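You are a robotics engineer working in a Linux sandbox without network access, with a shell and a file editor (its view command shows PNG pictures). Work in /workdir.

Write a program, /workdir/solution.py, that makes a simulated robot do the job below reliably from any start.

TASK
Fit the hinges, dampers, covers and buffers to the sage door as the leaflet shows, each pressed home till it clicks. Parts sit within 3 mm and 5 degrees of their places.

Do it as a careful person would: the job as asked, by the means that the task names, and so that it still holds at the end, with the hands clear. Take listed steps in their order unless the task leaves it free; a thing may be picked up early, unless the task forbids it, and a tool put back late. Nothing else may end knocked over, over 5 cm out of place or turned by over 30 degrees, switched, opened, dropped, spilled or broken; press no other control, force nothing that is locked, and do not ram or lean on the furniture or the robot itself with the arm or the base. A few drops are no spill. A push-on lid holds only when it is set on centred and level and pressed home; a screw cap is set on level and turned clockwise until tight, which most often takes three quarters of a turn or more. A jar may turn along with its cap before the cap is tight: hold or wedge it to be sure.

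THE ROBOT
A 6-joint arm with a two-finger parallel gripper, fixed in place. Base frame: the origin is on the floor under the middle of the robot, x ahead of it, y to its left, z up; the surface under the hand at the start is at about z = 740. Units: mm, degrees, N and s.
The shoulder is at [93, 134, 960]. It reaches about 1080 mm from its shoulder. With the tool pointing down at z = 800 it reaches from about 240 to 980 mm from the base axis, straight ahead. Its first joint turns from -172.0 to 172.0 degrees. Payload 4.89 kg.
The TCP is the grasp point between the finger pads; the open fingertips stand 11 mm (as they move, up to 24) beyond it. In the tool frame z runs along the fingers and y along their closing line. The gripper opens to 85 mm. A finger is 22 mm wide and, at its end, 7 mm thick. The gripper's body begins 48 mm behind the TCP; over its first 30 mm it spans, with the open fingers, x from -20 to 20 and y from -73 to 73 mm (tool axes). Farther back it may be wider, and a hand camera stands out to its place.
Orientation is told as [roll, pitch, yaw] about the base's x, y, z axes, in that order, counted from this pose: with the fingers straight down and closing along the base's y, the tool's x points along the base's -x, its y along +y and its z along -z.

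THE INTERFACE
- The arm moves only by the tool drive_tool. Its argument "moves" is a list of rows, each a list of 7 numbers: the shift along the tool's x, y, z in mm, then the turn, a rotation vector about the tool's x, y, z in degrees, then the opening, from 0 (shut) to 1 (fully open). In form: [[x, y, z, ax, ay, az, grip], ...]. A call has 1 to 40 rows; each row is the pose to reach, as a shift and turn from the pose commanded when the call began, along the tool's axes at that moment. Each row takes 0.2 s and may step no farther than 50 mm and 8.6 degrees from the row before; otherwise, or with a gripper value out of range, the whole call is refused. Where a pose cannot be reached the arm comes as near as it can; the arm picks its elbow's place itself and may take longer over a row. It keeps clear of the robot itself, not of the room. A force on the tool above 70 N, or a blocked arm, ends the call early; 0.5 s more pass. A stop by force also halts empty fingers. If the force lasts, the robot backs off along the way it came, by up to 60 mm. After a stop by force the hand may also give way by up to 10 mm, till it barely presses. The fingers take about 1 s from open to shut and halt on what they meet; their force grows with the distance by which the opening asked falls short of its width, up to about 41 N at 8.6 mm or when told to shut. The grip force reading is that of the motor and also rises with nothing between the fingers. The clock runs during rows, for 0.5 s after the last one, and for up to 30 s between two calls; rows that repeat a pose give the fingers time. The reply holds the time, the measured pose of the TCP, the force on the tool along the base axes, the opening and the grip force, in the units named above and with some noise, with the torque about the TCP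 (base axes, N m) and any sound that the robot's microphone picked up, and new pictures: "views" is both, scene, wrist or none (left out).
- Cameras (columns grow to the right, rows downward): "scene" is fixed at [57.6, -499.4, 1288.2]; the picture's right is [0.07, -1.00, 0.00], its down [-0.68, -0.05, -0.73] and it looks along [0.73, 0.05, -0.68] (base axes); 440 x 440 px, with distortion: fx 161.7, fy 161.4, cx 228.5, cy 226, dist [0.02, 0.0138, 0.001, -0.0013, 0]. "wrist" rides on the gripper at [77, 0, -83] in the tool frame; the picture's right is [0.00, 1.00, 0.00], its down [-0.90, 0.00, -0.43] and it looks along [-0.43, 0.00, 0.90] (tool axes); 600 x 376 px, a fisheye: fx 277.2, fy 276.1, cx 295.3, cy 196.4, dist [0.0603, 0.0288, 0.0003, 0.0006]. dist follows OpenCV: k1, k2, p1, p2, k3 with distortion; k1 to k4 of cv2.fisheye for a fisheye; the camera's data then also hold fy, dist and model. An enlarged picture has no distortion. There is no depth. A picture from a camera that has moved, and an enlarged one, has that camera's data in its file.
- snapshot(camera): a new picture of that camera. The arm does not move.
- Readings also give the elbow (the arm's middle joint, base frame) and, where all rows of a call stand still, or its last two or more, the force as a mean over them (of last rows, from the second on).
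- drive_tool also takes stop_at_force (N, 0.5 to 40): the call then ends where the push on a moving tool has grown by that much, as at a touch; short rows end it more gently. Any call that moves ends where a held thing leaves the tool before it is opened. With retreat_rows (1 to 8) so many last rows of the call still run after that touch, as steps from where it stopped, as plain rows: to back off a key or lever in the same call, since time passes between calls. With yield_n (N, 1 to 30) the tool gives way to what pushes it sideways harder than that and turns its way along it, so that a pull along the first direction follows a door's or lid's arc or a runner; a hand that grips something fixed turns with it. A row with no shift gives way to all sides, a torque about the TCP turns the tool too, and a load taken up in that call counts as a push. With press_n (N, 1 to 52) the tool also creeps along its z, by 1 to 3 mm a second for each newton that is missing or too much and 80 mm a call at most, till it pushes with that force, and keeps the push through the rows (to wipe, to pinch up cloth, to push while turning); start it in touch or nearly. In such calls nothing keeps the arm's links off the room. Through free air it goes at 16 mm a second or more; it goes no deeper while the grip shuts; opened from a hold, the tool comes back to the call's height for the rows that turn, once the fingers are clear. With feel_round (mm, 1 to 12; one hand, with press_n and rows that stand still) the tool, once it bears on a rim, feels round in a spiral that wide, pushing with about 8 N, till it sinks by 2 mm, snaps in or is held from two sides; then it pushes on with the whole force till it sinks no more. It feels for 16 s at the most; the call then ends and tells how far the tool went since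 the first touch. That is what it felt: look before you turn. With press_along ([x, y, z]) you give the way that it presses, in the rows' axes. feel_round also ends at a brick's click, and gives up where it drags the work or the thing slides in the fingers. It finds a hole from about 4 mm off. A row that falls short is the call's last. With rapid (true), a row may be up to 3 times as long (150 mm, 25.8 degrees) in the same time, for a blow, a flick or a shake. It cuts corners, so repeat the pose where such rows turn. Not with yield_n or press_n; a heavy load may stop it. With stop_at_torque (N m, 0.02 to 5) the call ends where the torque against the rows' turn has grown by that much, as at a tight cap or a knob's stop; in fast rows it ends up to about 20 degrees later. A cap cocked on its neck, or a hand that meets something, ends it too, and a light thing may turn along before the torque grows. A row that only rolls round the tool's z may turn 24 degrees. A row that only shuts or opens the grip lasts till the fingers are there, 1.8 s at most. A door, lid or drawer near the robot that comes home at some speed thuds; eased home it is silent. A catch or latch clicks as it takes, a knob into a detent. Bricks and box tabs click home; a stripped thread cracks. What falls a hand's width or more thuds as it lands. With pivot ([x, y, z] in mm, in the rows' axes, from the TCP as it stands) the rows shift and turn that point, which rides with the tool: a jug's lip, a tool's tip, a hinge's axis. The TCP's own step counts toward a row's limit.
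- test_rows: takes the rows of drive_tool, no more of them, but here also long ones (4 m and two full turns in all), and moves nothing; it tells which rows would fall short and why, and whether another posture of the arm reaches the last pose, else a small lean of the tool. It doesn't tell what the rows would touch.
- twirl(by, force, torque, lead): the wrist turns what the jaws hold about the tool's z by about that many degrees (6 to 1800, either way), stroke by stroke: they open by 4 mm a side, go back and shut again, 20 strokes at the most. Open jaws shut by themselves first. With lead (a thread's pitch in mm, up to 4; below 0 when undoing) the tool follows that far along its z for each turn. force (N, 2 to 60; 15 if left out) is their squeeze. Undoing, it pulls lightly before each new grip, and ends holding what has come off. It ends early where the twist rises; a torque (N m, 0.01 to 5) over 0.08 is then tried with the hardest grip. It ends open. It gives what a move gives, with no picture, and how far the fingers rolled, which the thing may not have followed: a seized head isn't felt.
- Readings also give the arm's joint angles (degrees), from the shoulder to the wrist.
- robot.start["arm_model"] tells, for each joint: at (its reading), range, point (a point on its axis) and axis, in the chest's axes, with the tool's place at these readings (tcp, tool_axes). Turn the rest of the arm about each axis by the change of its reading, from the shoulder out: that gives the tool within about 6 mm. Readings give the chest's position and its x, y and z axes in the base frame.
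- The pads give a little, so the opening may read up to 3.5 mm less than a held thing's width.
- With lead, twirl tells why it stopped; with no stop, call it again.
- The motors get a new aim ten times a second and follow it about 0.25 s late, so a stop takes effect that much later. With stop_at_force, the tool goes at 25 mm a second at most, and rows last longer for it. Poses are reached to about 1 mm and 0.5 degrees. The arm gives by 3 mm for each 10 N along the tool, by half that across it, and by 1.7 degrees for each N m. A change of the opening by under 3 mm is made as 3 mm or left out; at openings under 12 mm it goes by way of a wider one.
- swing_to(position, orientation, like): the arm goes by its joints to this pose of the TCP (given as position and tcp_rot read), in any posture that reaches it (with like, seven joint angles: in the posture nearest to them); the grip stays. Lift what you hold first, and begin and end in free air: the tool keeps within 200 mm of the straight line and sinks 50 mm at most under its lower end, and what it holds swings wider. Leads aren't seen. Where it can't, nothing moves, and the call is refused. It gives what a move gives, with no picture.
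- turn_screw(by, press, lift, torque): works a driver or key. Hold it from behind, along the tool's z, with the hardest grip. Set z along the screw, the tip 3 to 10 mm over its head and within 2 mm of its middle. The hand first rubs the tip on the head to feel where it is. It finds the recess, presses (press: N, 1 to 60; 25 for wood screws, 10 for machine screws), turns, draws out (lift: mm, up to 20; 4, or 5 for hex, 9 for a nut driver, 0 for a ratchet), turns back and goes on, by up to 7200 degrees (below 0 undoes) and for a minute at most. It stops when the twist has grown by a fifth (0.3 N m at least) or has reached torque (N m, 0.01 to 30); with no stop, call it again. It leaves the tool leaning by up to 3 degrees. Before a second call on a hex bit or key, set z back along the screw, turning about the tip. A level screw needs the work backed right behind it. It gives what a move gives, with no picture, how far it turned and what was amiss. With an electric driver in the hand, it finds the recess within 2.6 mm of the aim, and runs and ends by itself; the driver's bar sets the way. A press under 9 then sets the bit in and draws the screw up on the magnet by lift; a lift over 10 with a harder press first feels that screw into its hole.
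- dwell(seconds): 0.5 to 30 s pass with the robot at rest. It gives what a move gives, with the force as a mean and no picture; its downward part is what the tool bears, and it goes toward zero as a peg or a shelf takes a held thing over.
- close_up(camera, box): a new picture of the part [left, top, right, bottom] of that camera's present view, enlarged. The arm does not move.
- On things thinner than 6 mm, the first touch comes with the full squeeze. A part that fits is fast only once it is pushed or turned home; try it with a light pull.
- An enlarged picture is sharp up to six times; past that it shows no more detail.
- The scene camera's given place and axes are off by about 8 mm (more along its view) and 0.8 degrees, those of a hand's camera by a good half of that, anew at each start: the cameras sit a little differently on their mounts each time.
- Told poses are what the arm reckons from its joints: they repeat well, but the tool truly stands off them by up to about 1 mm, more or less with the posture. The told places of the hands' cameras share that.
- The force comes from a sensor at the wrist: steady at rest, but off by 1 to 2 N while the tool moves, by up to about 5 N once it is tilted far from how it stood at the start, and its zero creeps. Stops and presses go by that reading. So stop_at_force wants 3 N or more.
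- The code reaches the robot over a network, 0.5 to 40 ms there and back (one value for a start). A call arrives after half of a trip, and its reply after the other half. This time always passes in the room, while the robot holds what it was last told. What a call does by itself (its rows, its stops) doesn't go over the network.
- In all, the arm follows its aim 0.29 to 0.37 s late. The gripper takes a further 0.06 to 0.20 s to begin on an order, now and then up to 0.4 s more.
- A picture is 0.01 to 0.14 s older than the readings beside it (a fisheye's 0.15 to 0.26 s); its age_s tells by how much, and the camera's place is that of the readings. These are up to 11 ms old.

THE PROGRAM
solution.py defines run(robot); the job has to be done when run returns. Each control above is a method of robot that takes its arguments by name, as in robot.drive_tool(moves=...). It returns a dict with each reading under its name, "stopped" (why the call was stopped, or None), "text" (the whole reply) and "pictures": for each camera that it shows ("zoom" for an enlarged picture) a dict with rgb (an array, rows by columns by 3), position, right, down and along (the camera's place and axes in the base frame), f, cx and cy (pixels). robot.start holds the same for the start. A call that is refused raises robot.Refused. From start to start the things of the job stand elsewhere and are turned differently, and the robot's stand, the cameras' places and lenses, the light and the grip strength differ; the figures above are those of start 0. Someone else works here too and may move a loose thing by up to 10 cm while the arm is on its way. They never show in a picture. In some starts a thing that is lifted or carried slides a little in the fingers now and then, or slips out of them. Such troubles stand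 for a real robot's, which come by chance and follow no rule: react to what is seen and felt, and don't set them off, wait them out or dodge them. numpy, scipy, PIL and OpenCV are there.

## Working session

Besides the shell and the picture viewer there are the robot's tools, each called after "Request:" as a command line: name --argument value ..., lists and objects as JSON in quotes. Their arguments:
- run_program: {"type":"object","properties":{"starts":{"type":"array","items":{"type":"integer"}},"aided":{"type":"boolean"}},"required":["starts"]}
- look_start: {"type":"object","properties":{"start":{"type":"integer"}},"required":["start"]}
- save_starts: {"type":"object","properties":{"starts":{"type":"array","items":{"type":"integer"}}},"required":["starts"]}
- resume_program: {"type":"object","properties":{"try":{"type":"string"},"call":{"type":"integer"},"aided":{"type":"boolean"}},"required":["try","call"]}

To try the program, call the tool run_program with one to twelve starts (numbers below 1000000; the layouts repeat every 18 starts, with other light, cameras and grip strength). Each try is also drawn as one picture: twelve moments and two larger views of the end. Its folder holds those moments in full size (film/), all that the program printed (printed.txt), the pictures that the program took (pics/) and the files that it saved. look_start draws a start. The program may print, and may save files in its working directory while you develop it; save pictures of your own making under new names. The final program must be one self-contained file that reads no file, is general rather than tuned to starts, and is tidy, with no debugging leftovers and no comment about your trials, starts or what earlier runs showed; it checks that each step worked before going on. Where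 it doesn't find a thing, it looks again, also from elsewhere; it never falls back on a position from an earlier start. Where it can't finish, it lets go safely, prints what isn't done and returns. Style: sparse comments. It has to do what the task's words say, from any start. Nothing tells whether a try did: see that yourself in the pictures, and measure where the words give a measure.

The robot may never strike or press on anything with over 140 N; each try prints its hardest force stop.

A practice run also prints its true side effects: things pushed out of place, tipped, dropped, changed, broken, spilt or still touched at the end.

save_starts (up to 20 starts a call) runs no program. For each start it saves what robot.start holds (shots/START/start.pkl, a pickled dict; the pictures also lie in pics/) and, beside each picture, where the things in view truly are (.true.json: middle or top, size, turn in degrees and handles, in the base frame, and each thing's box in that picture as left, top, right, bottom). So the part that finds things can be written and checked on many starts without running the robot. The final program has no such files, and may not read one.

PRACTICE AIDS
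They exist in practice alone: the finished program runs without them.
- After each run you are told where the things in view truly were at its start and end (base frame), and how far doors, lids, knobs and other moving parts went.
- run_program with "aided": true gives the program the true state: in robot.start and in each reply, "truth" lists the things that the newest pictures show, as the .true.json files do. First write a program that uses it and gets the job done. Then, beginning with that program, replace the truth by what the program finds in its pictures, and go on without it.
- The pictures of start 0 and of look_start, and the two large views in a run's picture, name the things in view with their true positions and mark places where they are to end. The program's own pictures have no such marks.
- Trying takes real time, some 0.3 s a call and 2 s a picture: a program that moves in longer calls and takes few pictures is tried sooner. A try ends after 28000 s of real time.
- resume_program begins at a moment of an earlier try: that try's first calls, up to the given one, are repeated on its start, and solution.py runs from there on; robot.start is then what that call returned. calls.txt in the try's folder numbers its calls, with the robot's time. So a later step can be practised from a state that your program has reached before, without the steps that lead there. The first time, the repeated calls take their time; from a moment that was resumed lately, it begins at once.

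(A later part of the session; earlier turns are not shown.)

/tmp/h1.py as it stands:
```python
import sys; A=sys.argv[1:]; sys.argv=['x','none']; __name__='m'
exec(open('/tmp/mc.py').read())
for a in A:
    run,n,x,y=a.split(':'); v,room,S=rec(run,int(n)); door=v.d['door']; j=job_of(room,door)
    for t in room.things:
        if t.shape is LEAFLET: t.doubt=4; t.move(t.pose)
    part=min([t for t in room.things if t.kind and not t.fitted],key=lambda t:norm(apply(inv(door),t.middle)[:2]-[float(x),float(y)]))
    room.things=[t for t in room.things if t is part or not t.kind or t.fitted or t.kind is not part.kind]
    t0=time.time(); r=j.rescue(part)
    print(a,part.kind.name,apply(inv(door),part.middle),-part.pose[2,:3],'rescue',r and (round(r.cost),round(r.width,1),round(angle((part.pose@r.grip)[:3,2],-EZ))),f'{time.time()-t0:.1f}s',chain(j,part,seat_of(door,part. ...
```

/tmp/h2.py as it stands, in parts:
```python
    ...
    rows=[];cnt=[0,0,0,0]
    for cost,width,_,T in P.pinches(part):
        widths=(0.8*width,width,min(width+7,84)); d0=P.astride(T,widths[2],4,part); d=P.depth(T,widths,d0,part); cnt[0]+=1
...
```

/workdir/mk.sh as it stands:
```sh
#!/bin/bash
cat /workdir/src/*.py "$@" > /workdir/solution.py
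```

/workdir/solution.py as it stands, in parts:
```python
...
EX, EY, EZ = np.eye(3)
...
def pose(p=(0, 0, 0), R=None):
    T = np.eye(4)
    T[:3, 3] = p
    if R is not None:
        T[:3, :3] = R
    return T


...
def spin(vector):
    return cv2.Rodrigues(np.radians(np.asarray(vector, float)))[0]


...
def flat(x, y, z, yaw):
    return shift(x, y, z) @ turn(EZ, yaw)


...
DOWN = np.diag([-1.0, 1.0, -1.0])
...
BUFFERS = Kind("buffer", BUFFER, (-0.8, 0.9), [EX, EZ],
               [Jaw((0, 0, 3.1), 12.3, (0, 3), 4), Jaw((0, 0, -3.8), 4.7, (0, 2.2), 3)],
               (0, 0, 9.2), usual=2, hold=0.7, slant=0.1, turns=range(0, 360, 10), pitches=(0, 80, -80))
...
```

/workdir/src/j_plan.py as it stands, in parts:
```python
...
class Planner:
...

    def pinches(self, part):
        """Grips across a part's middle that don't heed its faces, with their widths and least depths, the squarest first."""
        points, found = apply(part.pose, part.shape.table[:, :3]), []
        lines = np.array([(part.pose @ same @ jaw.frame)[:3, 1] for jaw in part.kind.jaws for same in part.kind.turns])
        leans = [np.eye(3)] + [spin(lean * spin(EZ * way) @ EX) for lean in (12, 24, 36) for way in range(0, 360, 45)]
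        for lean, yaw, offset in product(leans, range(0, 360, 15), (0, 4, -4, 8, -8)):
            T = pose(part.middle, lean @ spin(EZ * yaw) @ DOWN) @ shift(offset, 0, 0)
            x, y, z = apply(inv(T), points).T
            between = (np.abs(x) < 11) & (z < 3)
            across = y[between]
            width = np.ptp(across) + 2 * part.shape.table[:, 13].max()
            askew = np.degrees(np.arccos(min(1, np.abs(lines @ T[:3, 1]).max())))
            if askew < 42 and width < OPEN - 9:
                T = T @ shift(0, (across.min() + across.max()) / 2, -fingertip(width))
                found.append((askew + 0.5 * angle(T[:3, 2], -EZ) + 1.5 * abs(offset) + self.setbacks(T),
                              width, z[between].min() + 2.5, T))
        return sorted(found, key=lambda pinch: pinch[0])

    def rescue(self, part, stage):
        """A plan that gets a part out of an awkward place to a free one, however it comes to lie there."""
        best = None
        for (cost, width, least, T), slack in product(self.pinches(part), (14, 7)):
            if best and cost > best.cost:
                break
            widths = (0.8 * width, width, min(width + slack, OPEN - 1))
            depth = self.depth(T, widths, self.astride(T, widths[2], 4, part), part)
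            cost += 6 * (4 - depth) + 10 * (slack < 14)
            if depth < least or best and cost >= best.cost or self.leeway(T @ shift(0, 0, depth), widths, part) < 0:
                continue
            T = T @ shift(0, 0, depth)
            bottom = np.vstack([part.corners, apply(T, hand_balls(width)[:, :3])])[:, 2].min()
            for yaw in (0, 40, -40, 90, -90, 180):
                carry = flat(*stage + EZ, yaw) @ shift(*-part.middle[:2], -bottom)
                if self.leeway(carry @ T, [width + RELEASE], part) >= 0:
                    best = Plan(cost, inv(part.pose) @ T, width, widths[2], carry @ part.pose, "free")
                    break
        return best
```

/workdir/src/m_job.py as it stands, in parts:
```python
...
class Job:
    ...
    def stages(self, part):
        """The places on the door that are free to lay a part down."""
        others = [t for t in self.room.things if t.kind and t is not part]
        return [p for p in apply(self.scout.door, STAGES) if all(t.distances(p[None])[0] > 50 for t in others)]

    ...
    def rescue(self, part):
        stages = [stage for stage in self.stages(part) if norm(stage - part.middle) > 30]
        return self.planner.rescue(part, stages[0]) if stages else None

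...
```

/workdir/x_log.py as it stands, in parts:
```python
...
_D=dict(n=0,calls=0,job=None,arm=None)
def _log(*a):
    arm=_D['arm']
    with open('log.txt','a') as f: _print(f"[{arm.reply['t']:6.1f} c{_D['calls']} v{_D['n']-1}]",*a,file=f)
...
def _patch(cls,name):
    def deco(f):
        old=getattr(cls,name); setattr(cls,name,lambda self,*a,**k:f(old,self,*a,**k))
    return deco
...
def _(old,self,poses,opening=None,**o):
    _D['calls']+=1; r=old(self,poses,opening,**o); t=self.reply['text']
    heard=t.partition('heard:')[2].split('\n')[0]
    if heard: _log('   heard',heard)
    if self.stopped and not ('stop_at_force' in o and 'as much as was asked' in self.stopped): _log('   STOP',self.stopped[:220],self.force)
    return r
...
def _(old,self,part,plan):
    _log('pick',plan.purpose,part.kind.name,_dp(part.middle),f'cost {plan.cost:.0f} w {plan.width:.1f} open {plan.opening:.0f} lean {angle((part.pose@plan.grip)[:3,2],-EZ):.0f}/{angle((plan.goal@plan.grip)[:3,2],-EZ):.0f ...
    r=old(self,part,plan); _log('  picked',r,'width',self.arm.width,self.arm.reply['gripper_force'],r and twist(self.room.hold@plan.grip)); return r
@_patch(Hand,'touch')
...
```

View /workdir/view/out.png

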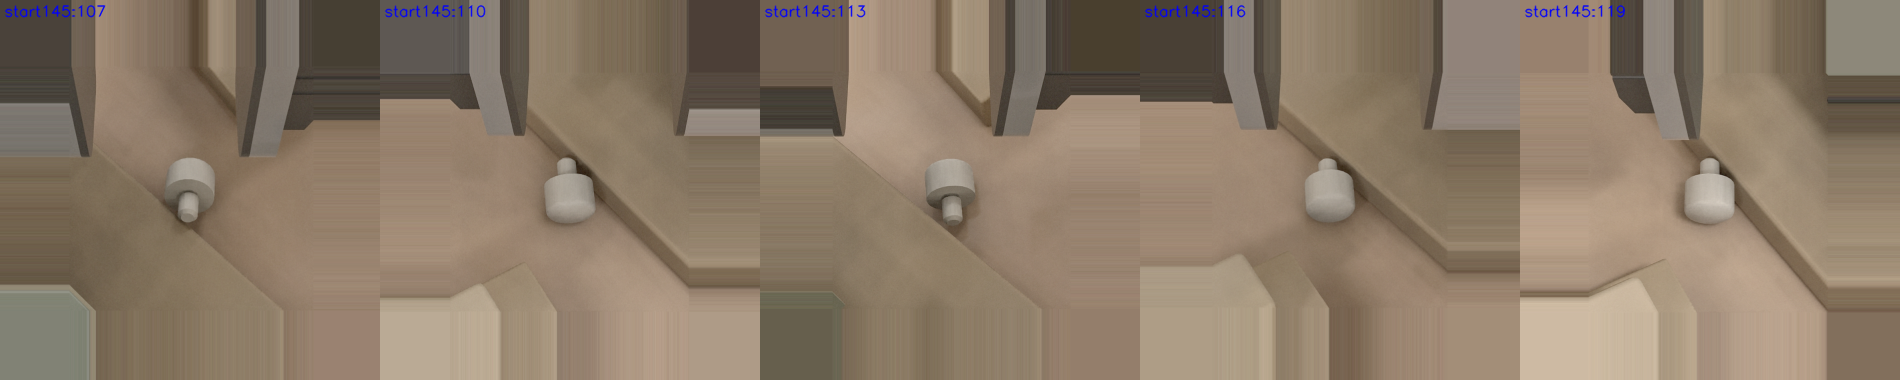

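```bash
cd /workdir && python3 - <<'EOF'
def sub(path, old, new):
    s=open(path).read(); assert s.count(old)==1,(path,old,s.count(old)); open(path,'w').write(s.replace(old,new))
P='src/j_plan.py'
sub(P,'''            between = (np.abs(x) < 11) & (z < 3)
            across = y[between]
''','''            across, down = y[(np.abs(x) < 11) & (z < 3)], z[np.abs(x) < 11]
''')
sub(P,"width, z[between].min() + 2.5, T))","width, down.min() + part.kind.hold * np.ptp(down), T))")
sub(P,"askew < 42","askew < 48")
sub(P,"range(0, 360, 15), (0, 4, -4, 8, -8))","range(0, 360, 10), (0, 4, -4, 8, -8))")
EOF
sed -i "s/round(angle((part.pose@r.grip)\[:3,2\],-EZ)))/round(angle((part.pose@r.grip)[:3,2],-EZ)),(inv(door)@part.pose@r.grip)[:3,1],apply(inv(r.grip),part.kind.shape.middle)-[0,0,fingertip(r.width)])/" /tmp/h1.py
export OMP_NUM_THREADS=1; python3 /tmp/h1.py 031_start145:106:-215:93 031_start145:107:-215:93 031_start145:110:-215:93 031_start145:116:-215:93 026_start1:24:-216:94 > /tmp/o1.txt & python3 /tmp/h1.py 030_start123:88:22:233 030_start124:63:68:164 030_start126:49:154:154 030_start128:304:-47:176  | cut -c1-260; wait; cut -c1-260 /tmp/o1.txt
```

```text
030_start123:88:22:233 arm cover [ 22.   233.6  -34.24] [-0.77 -0.01 -0.63] rescue (47, np.float64(34.3), 0, array([-0.76, -0.64,  0.  ]), array([-8.  , -1.45, -4.  ])) 1.9s (False, ['free[w34.3 0/0 c47 3s]', 'turn[w27.8 60/30 c109 2s]', 'turn[w23.4 0/0 c24 1s
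030_start124:63:68:164 damper [ 67.87 164.22 -31.58] [ 0.4  -0.   -0.92] rescue (96, np.float64(39.4), 36, array([ 0.83, -0.54,  0.15]), array([-4.  ,  2.77,  0.25])) 7.5s (True, ['free[w39.4 36/36 c96 8s]', 'fit[w23.4 0/0 c34 0s]'])
030_start126:49:154:154 cup cover [154.23 154.24 -29.79] [ 0.36 -0.12  0.93] rescue (70, np.float64(41.5), 12, array([ 0.58, -0.82, -0.04]), array([-8.  , -3.34, -4.  ])) 9.7s (True, ['free[w41.5 12/12 c70 11s]', 'turn[w67.6 40/50 c96 1s]', 'turn[w67.6 30/60 c
030_start128:304:-47:176 arm cover [-47.34 175.86 -32.08] [-0.85 -0.01  0.53] rescue (57, np.float64(31.9), 12, array([-0.98, -0.  ,  0.21]), array([-8.  , -1.16,  0.25])) 2.7s (False, ['free[w31.9 12/12 c57 4s]', 'turn[w27.8 0/0 c47 3s]', 'turn[w27.8 60/30 c1
031_start145:106:-215:93 buffer [-215.66   93.32  -37.6 ] [0.99 0.04 0.15] rescue None 4.7s (False, ['NONE(8s)'])
031_start145:107:-215:93 buffer [-216.15   92.84  -36.83] [0.99 0.06 0.15] rescue (60, np.float64(15.8), 12, array([-0.08,  1.  ,  0.02]), array([-8.  ,  1.61, -3.5 ])) 4.2s (True, ['free[w15.8 12/12 c60 7s]', 'fit[w12.3 10/80 c146 0s]'])
031_start145:110:-215:93 buffer [-217.07   98.16  -39.8 ] [ 1. -0.  0.] rescue (58, np.float64(15.4), 0, array([ 0.09, -1.  ,  0.  ]), array([ 8.  , -1.85, -4.  ])) 3.3s (True, ['free[w15.4 0/0 c58 6s]', 'fit[w12.3 10/80 c146 0s]'])
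031_start145:116:-215:93 buffer [-217.79   98.83  -39.74] [ 1. -0. -0.] rescue (56, np.float64(15.5), 0, array([ 0.09, -1.  ,  0.  ]), array([ 8.  , -1.78, -4.  ])) 3.1s (True, ['free[w15.5 0/0 c56 5s]', 'fit[w12.3 10/80 c146 0s]'])
026_start1:24:-216:94 buffer [-216.23   94.49  -39.83] [ 1. -0. -0.] rescue None 2.8s (False, ['NONE(5s)'])
```

```bash
cd /workdir && python3 - <<'EOF'
def sub(path, old, new):
    s=open(path).read(); assert s.count(old)==1,(path,old,s.count(old)); open(path,'w').write(s.replace(old,new))
P='src/j_plan.py'
sub(P,"def pinches(self, part):","def pinches(self, part, square):")
sub(P,"lean @ spin(EZ * yaw) @ DOWN)","square @ lean @ spin(EZ * yaw) @ DOWN)")
sub(P,"product(self.pinches(part), (14, 7))","product(self.pinches(part, stage[:3, :3]), (14, 7))")
sub(P,"carry = flat(*stage + EZ, yaw)","carry = flat(*stage[:3, 3] + EZ, yaw)")
sub(P,"(0, 4, -4, 8, -8))","(0, 4.5, -4.5, 8.5, -8.5))")
sub('src/m_job.py',"self.planner.rescue(part, stages[0])","self.planner.rescue(part, pose(stages[0], self.scout.door[:3, :3]))")
sub('x_log.py',"r=old(self,part,plan); _log('  picked'","""
    try: r=old(self,part,plan)
    except Trouble: _log('  grip',_D.get('shut')); raise
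    _log('  picked'""")
sub('x_log.py',"    heard=t.partition","    if opening==0: _D['shut']=self.width\n    heard=t.partition")
open('x_only.py','w').write('''

# ---- dev only: buffers alone
@_patch(Job,'fit')
def _(old,self,kind,side):
    return old(self,kind,side) if kind is BUFFERS else True
''')
EOF
export OMP_NUM_THREADS=1; python3 /tmp/h1.py 031_start145:106:-215:93 031_start145:107:-215:93 031_start145:110:-215:93 > /tmp/o1.txt & python3 /tmp/h1.py 031_start145:116:-215:93 026_start1:24:-216:94 030_start127:32:-215:93 | cut -c1-260; wait; cut -c1-260 /tmp/o1.txt; ./mk.sh x_log.py x_only.py; python3 -c "import ast;ast.parse(open('solution.py').read())"
```

```text
031_start145:116:-215:93 buffer [-217.79   98.83  -39.74] [ 1. -0. -0.] rescue (61, np.float64(15.7), 0, array([ 0.17, -0.98,  0.  ]), array([ 8.5 , -1.61, -4.  ])) 4.0s (True, ['free[w15.7 0/0 c61 8s]', 'fit[w12.3 10/80 c146 0s]'])
026_start1:24:-216:94 buffer [-216.23   94.49  -39.83] [ 1. -0. -0.] rescue None 4.2s (False, ['NONE(8s)'])
030_start127:32:-215:93 buffer [-215.78   93.14  -37.56] [0.9  0.03 0.43] rescue (50, np.float64(15.8), 0, array([ 0.,  1., -0.]), array([-8.5 ,  1.56, -4.  ])) 3.6s (True, ['free[w15.8 0/0 c50 7s]', 'fit[w12.3 10/80 c146 0s]'])
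031_start145:106:-215:93 buffer [-215.66   93.32  -37.6 ] [0.99 0.04 0.15] rescue (64, np.float64(15.4), 12, array([ 0.  ,  0.98, -0.21]), array([-8.5 ,  1.83, -4.  ])) 4.2s (True, ['free[w15.4 12/12 c64 8s]', 'fit[w12.3 10/80 c146 0s]'])
031_start145:107:-215:93 buffer [-216.15   92.84  -36.83] [0.99 0.06 0.15] rescue (56, np.float64(15.5), 0, array([0., 1., 0.]), array([-8.5 ,  1.77, -4.  ])) 3.9s (True, ['free[w15.5 0/0 c56 8s]', 'fit[w12.3 10/80 c146 0s]'])
031_start145:110:-215:93 buffer [-217.07   98.16  -39.8 ] [ 1. -0.  0.] rescue None 3.9s (False, ['NONE(7s)'])
```

```bash
cd /workdir && sed -i 's/askew < 48/askew < 60/' src/j_plan.py && export OMP_NUM_THREADS=1; python3 /tmp/h1.py 031_start145:110:-215:93 026_start1:24:-216:94 | cut -c1-260; sed -i 's/P.pinches(part)/P.pinches(part,door[:3,:3])/' /tmp/h2.py;  python3 /tmp/h2.py 031_start145:110:-215:93 026_start1:24:-216:94
```

```text
031_start145:110:-215:93 buffer [-217.07   98.16  -39.8 ] [ 1. -0.  0.] rescue (64, np.float64(15.0), 0, array([ 0.,  1., -0.]), array([-8.5,  2. , -4. ])) 3.8s (True, ['free[w15.0 0/0 c64 6s]', 'fit[w12.3 10/80 c146 0s]'])
026_start1:24:-216:94 buffer [-216.23   94.49  -39.83] [ 1. -0. -0.] rescue (68, np.float64(16.4), 0, array([-0.,  1., -0.]), array([-8.5 ,  1.22, -4.  ])) 3.0s (True, ['free[w16.4 0/0 c68 7s]', 'fit[w12.3 10/80 c146 0s]'])
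031_start145:110:-215:93 [3360, 280, 276, 0]
   3.8 0.5 59 16 12 JIG [  4.5  -13.26   7.15   8.  ] 3.8
   3.8 0.5 59 16 12 JIG [-4.5  13.26  7.15  8.  ] 3.8
   3.8 0.25 59 16 12 REST [  4.5  -13.26   7.15   8.  ] 3.8
   3.8 0.25 59 16 12 REST [-4.5  13.26  7.15  8.  ] 3.8
   4.5 0.5 63 17 24 REST [  4.5  -13.77   7.14   8.  ] 4.5
   4.5 0.5 63 17 24 REST [-4.5  13.77  7.14  8.  ] 4.5
026_start1:24:-216:94 [3300, 224, 223, 0]
   3.0 0.25 73 16 12 REST [  4.5  -13.56   7.15   8.  ] 3.0
   3.0 0.25 73 16 12 REST [-4.5  13.56  7.15  8.  ] 3.0
   4.2 0.5 74 17 24 JIG [  4.5  -13.83   7.14   8.  ] 4.2
   4.2 0.5 74 17 24 JIG [ -4.5  -13.83   7.14   8.  ] 4.2
   4.2 1.25 80 17 36 REST [ -7.    13.83 -19.86   8.5 ] 4.2
   3.8 1.75 86 17 36 JIG [ -4.5  -13.83   7.14   8.  ] 3.8
```

```bash
cd /workdir && ./mk.sh x_log.py x_only.py; python3 -c "import ast;ast.parse(open('solution.py').read())"
```

```text
(no output)
```

Request:
run_program --starts '[145,163,181,199,152]' --aided true

```text
start 145: the program ran to its end; ended at 320 s after 143 calls; force stops 0; side effects: none; picture: runs/032_start145/film.png
truly, at the start (base frame, mm): press-in hinge middle [265.0, 871.0, 762.0], turned -27.0 degrees; press-in hinge middle [153.0, 603.0, 753.0], turned 20.0 degrees; cup cover middle [710.0, 358.0, 744.0], turned -52.0 degrees; cup cover middle [915.0, 293.0, 744.0], turned 34.0 degrees; hinge damper middle [594.0, 169.0, 750.0], turned -23.0 degrees; hinge damper middle [767.0, 253.0, 750.0], turned -44.0 degrees; arm cover middle [810.0, 395.0, 745.0], turned -99.0 degrees; arm cover middle [764.0, 189.0, 745.0], turned -42.0 degrees; door buffer middle [397.0, 703.0, 748.0], turned 127.0 degrees; door buffer middle [304.0, 460.0, 748.0], turned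 -134.0 degrees; hinge rest middle [267.0, 759.0, 756.0], turned -57.0 degrees; bored sage door middle [484.0, 484.0, 776.0], turned -45.0 degrees
truly, at the end (base frame, mm): press-in hinge middle [265.0, 871.0, 762.0], turned -27.0 degrees; press-in hinge middle [153.0, 603.0, 753.0], turned 20.0 degrees; cup cover middle [710.0, 358.0, 744.0], turned -52.0 degrees; cup cover middle [915.0, 293.0, 744.0], turned 34.0 degrees; hinge damper middle [594.0, 169.0, 750.0], turned -23.0 degrees; hinge damper middle [767.0, 253.0, 750.0], turned -44.0 degrees; arm cover middle [810.0, 395.0, 745.0], turned -99.0 degrees; arm cover middle [764.0, 189.0, 745.0], turned -42.0 degrees; door buffer middle [530.0, 318.0, 787.0], turned 21.0 degrees; door buffer middle [318.0, 530.0, 787.0], turned 71.0 degrees; bored sage door middle [484.0, 484.0, 776.0], turned -45.0 degrees; hinge leaflet middle [697.0, 720.0, 873.0], turned -31.0 degrees
all parts are fitted

start 163: the program ran to its end; ended at 369 s after 170 calls; force stops 0; side effects: none; picture: runs/032_start163/film.png
truly, at the start (base frame, mm): press-in hinge middle [265.0, 871.0, 762.0], turned -27.0 degrees; press-in hinge middle [153.0, 603.0, 753.0], turned 20.0 degrees; cup cover middle [710.0, 358.0, 744.0], turned -52.0 degrees; cup cover middle [915.0, 293.0, 744.0], turned 34.0 degrees; hinge damper middle [594.0, 169.0, 750.0], turned -23.0 degrees; hinge damper middle [767.0, 253.0, 750.0], turned -44.0 degrees; arm cover middle [810.0, 395.0, 745.0], turned -99.0 degrees; arm cover middle [764.0, 189.0, 745.0], turned -42.0 degrees; door buffer middle [397.0, 703.0, 748.0], turned 127.0 degrees; door buffer middle [304.0, 460.0, 748.0], turned -134.0 degrees; bored sage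 door middle [484.0, 484.0, 776.0], turned -45.0 degrees
truly, at the end (base frame, mm): press-in hinge middle [265.0, 871.0, 762.0], turned -27.0 degrees; press-in hinge middle [153.0, 603.0, 753.0], turned 20.0 degrees; cup cover middle [710.0, 358.0, 744.0], turned -52.0 degrees; cup cover middle [915.0, 293.0, 744.0], turned 34.0 degrees; hinge damper middle [594.0, 169.0, 750.0], turned -23.0 degrees; hinge damper middle [767.0, 253.0, 750.0], turned -44.0 degrees; arm cover middle [810.0, 395.0, 745.0], turned -99.0 degrees; arm cover middle [764.0, 189.0, 745.0], turned -42.0 degrees; door buffer middle [530.0, 318.0, 787.0], turned 14.0 degrees; door buffer middle [318.0, 530.0, 787.0], turned 145.0 degrees; bored sage door middle [484.0, 484.0, 776.0], turned -45.0 degrees; hinge leaflet middle [697.0, 720.0, 873.0], turned -31.0 degrees
right buffer: the fingers missed the buffer
all parts are fitted

start 181: the program ran to its end; ended at 397 s after 189 calls; force stops 0; side effects: none; picture: runs/032_start181/film.png
truly, at the start (base frame, mm): press-in hinge middle [265.0, 871.0, 762.0], turned -27.0 degrees; press-in hinge middle [153.0, 603.0, 753.0], turned 20.0 degrees; cup cover middle [710.0, 358.0, 744.0], turned -52.0 degrees; cup cover middle [915.0, 293.0, 744.0], turned 34.0 degrees; hinge damper middle [594.0, 169.0, 750.0], turned -23.0 degrees; hinge damper middle [767.0, 253.0, 750.0], turned -44.0 degrees; arm cover middle [810.0, 395.0, 745.0], turned -99.0 degrees; arm cover middle [764.0, 189.0, 745.0], turned -42.0 degrees; door buffer middle [397.0, 703.0, 748.0], turned 127.0 degrees; door buffer middle [304.0, 460.0, 748.0], turned -134.0 degrees; bored sage door middle [484.0, 484.0, 776.0], turned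 -45.0 degrees
truly, at the end (base frame, mm): press-in hinge middle [265.0, 871.0, 762.0], turned -27.0 degrees; press-in hinge middle [153.0, 603.0, 753.0], turned 20.0 degrees; cup cover middle [710.0, 358.0, 744.0], turned -52.0 degrees; cup cover middle [915.0, 293.0, 744.0], turned 34.0 degrees; hinge damper middle [594.0, 169.0, 750.0], turned -23.0 degrees; hinge damper middle [767.0, 253.0, 750.0], turned -44.0 degrees; arm cover middle [810.0, 395.0, 745.0], turned -99.0 degrees; arm cover middle [764.0, 189.0, 745.0], turned -42.0 degrees; door buffer middle [530.0, 318.0, 787.0], turned 18.0 degrees; door buffer middle [318.0, 530.0, 787.0], turned 75.0 degrees; bored sage door middle [484.0, 484.0, 776.0], turned -45.0 degrees
left buffer: the fingers missed the buffer
right buffer: the fingers missed the buffer
right buffer: the fingers missed the buffer
all parts are fitted

start 199: the program ran to its end; ended at 296 s after 141 calls; force stops 0; side effects: none; picture: runs/032_start199/film.png
truly, at the start (base frame, mm): press-in hinge middle [265.0, 871.0, 762.0], turned -27.0 degrees; press-in hinge middle [153.0, 603.0, 753.0], turned 20.0 degrees; cup cover middle [710.0, 358.0, 744.0], turned -52.0 degrees; cup cover middle [915.0, 293.0, 744.0], turned 34.0 degrees; hinge damper middle [594.0, 169.0, 750.0], turned -23.0 degrees; hinge damper middle [767.0, 253.0, 750.0], turned -44.0 degrees; arm cover middle [810.0, 395.0, 745.0], turned -99.0 degrees; arm cover middle [764.0, 189.0, 745.0], turned -42.0 degrees; door buffer middle [397.0, 703.0, 748.0], turned 127.0 degrees; door buffer middle [304.0, 460.0, 748.0], turned -134.0 degrees; hinge rest middle [267.0, 759.0, 756.0], turned -57.0 degrees; bored sage door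 middle [484.0, 484.0, 776.0], turned -45.0 degrees
truly, at the end (base frame, mm): press-in hinge middle [265.0, 871.0, 762.0], turned -27.0 degrees; press-in hinge middle [153.0, 603.0, 753.0], turned 20.0 degrees; cup cover middle [710.0, 358.0, 744.0], turned -52.0 degrees; cup cover middle [915.0, 293.0, 744.0], turned 34.0 degrees; hinge damper middle [594.0, 169.0, 750.0], turned -23.0 degrees; hinge damper middle [767.0, 253.0, 750.0], turned -44.0 degrees; arm cover middle [810.0, 395.0, 745.0], turned -99.0 degrees; arm cover middle [764.0, 189.0, 745.0], turned -42.0 degrees; door buffer middle [529.0, 318.0, 787.0], turned 25.0 degrees; door buffer middle [318.0, 531.0, 787.0], turned 139.0 degrees; bored sage door middle [484.0, 485.0, 776.0], turned -45.0 degrees
all parts are fitted

start 152: the program ran to its end; ended at 244 s after 121 calls; force stops 0; side effects: none; picture: runs/032_start152/film.png
truly, at the start (base frame, mm): press-in hinge middle [351.0, 780.0, 765.0], turned -135.0 degrees; press-in hinge middle [196.0, 948.0, 753.0], turned -48.0 degrees; cup cover middle [508.0, 351.0, 744.0], turned -168.0 degrees; cup cover middle [925.0, 543.0, 744.0], turned -155.0 degrees; hinge damper middle [621.0, 222.0, 750.0], turned -117.0 degrees; hinge damper middle [716.0, 410.0, 750.0], turned 69.0 degrees; arm cover middle [677.0, 269.0, 745.0], turned 115.0 degrees; arm cover middle [788.0, 230.0, 745.0], turned -92.0 degrees; door buffer middle [345.0, 561.0, 748.0], turned -135.0 degrees; door buffer middle [188.0, 590.0, 746.0], turned 80.0 degrees; bored sage door middle [520.0, 590.0, 776.0], turned -45.0 degrees
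truly, at the end (base frame, mm): press-in hinge middle [351.0, 780.0, 765.0], turned -135.0 degrees; press-in hinge middle [196.0, 948.0, 753.0], turned -48.0 degrees; cup cover middle [508.0, 351.0, 744.0], turned -168.0 degrees; cup cover middle [925.0, 543.0, 744.0], turned -155.0 degrees; hinge damper middle [621.0, 222.0, 750.0], turned -117.0 degrees; hinge damper middle [716.0, 410.0, 750.0], turned 69.0 degrees; arm cover middle [677.0, 269.0, 745.0], turned 115.0 degrees; arm cover middle [788.0, 230.0, 745.0], turned -92.0 degrees; door buffer middle [566.0, 424.0, 787.0], turned -5.0 degrees; door buffer middle [353.0, 636.0, 787.0], turned 127.0 degrees; bored sage door middle [520.0, 590.0, 776.0], turned -45.0 degrees
all parts are fitted
```

```bash
cd /workdir; ls; wc -l src/*.py; cat mk.sh; cat x_log.py
```

```text
base.py
base2.py
dev.py
fitprim.py
fix4.npy
kin.py
mk.sh
mont.py
pics
runs
sheet.py
shots
show.py
show2.py
solution.py
src
src_024
src_026
src_029
src_030pre
start0
t1.py
t2.out
t2.py
t3.py
t4.py
t5.py
t6.py
view
x1.py
x2.py
x3.py
x4.py
x5.py
x6.py
x_dev.py
x_drop.py
x_k.py
x_log.py
x_only.py
x_survey.py
   72 src/a_geom.py
  113 src/b_shape.py
   53 src/c_models.py
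  197 src/d_view.py
  186 src/e_arm.py
  167 src/f_room.py
  106 src/g_door.py
   63 src/h_kinds.py
  179 src/i_sight.py
  155 src/j_plan.py
  126 src/k_scout.py
  244 src/l_hand.py
  120 src/m_job.py
 1781 total
#!/bin/bash
cat /workdir/src/*.py "$@" > /workdir/solution.py


# ---- dev logging (not part of the solution)
import pickle, os, time, traceback
np.set_printoptions(precision=2,suppress=True,linewidth=200)
_D=dict(n=0,calls=0,job=None,arm=None)
def _log(*a):
    arm=_D['arm']
    with open('log.txt','a') as f: _print(f"[{arm.reply['t']:6.1f} c{_D['calls']} v{_D['n']-1}]",*a,file=f)
_print=print
def print(*a):
    _print(*a); _log('!!!',*a)
def _patch(cls,name):
    def deco(f):
        old=getattr(cls,name); setattr(cls,name,lambda self,*a,**k:f(old,self,*a,**k))
    return deco
def _dp(p):
    return apply(inv(_D['door']),p).round(1) if 'door' in _D else p
@_patch(Arm,'take')
def _(old,self,reply):
    _D['arm']=self; old(self,reply)
@_patch(Arm,'drive')
def _(old,self,poses,opening=None,**o):
    _D['calls']+=1; r=old(self,poses,opening,**o); t=self.reply['text']
    if opening==0: _D['shut']=self.width
    heard=t.partition('heard:')[2].split('\n')[0]
    if heard: _log('   heard',heard)
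    if self.stopped and not ('stop_at_force' in o and 'as much as was asked' in self.stopped): _log('   STOP',self.stopped[:220],self.force)
    return r
@_patch(Arm,'picture')
def _(old,arm,*a,**k):
    _D['calls']+=1; v=old(arm,*a,**k)
    room=_D.get('room')
    pickle.dump(dict(told=v.told,rgb=v.rgb,f=v.f,centre=v.centre,tool=v.tool,width=arm.width,mount=arm.mount,fix=arm.fix,truth=arm.last.get('truth'),
        door=_D.get('door'),hue=_D.get('hue'),table=room.table,things=[(_NAMES[id(t.shape)],t.pose,t.fitted) for t in room.things],held=room.held and (_NAMES[id(room.held.shape)],room.hold)),open(f"v{_D['n']:03d}.pkl",'wb')); _D['n']+=1
    return v
_NAMES={id(v):k for k,v in list(globals().items()) if isinstance(v,Shape)}
@_patch(Room,'__init__')
def _(old,self,arm):
    old(self,arm); _D['room']=self
@_patch(Scout,'__init__')
def _(old,self,*a):
    old(self,*a); _D['door']=self.door; _D['hue']=self.sight.hue; _log('door',twist(self.door),'fix',twist(self.arm.fix))
@_patch(Scout,'survey')
def _(old,self,b):
    _log('survey',b); old(self,b); _log('stock',{k.name:len(self.room.parts(k)) for k in KINDS})
@_patch(Scout,'inspect')
def _(old,self,p):
    _log('inspect',_dp(p)); old(self,p)
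@_patch(Sight,'fixture')
def _(old,self,views,shape,*a):
    T,s=old(self,views,shape,*a); _log('fixture',_NAMES[id(shape)],_dp(T[:3,3]),round(s,2)); return T,s
@_patch(Sight,'identify')
def _(old,self,view,spot,kinds):
    t0=time.process_time(); r=old(self,view,spot,kinds)
    _log('  identify',_dp(spot.point),int(spot.area),int(spot.radius),round(float(spot.light),2),'->',r and (r[0].name,_dp(apply(r[1],r[0].shape.middle)),-r[1][2,:3]),round(self.score,2),f'{time.process_time()-t0:.1f}s'); return r
@_patch(Sight,'fit')
def _(old,self,views,shape,guess,spread,reaches,without=()):
    T,s=old(self,views,shape,guess,spread,reaches,without)
    if without and shape is not LEAFLET:
        M=guess@shift(*shape.middle); _log('  fit',_NAMES[id(shape)],twist(inv(M)@T@shift(*shape.middle)),round(s,2))
    return T,s
@_patch(Hand,'pick')
def _(old,self,part,plan):
    _log('pick',plan.purpose,part.kind.name,_dp(part.middle),f'cost {plan.cost:.0f} w {plan.width:.1f} open {plan.opening:.0f} lean {angle((part.pose@plan.grip)[:3,2],-EZ):.0f}/{angle((plan.goal@plan.grip)[:3,2],-EZ):.0f}',plan.grip[:3,3])
    
    try: r=old(self,part,plan)
    except Trouble: _log('  grip',_D.get('shut')); raise
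    _log('  picked',r,'width',self.arm.width,self.arm.reply['gripper_force'],r and twist(self.room.hold@plan.grip)); return r
@_patch(Hand,'touch')
def _(old,self,goal,beyond,force):
    r=old(self,goal,beyond,force); _log('  touch',round(r,2),'lat',(inv(_D['door'])[:3,:3]@(self.arm.tool[:3,3]-goal[:3,3]))[:2],bool(self.arm.stopped)); _D['goal']=goal; return r
@_patch(Hand,'push')
def _(old,self,force,rows=None):
    old(self,force,rows); _log('  push',force,inv(_D['door'])[:3,:3]@(self.arm.tool[:3,3]-_D['goal'][:3,3]),'F',self.arm.force,'w',self.arm.width)
@_patch(Hand,'regard')
def _(old,self,view):
    G=self.room.hold; pads=shift(0,0,fingertip(self.width)-5); down=-view.tool[2,:3]
    x,s=align([(view,self.room.held.shape,[view.hand])],lambda x:[inv(self.arm.eye)@pads@nudge(x)@inv(pads)@G],np.hypot(self.doubt, np.r_[4 * down, 0, 3, 0]),(5,)+CLOSING)
    y,s2=align([(view,self.room.held.shape,[view.hand])],lambda x:[inv(self.arm.eye)@pads@nudge(x)@inv(pads)@G],self.doubt,CLOSING)
    _log('  in hand',y,round(s2,2),'free',x,round(s,2)); old(self,view); _log('  took',twist(inv(pads)@self.room.hold@inv(G)@pads))
@_patch(Hand,'set_down')
def _(old,self,goal,place):
    _log('set down',_dp(goal[:3,3])); return old(self,goal,place)
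@_patch(Sight,'back_to_front')
def _(old,self,view,T):
    r=old(self,view,T)
    if r: print('back to front')
    return r
@_patch(Job,'fit')
def _(old,self,kind,side):
    _log('=====',SIDES[side],kind.name); return old(self,kind,side)
```

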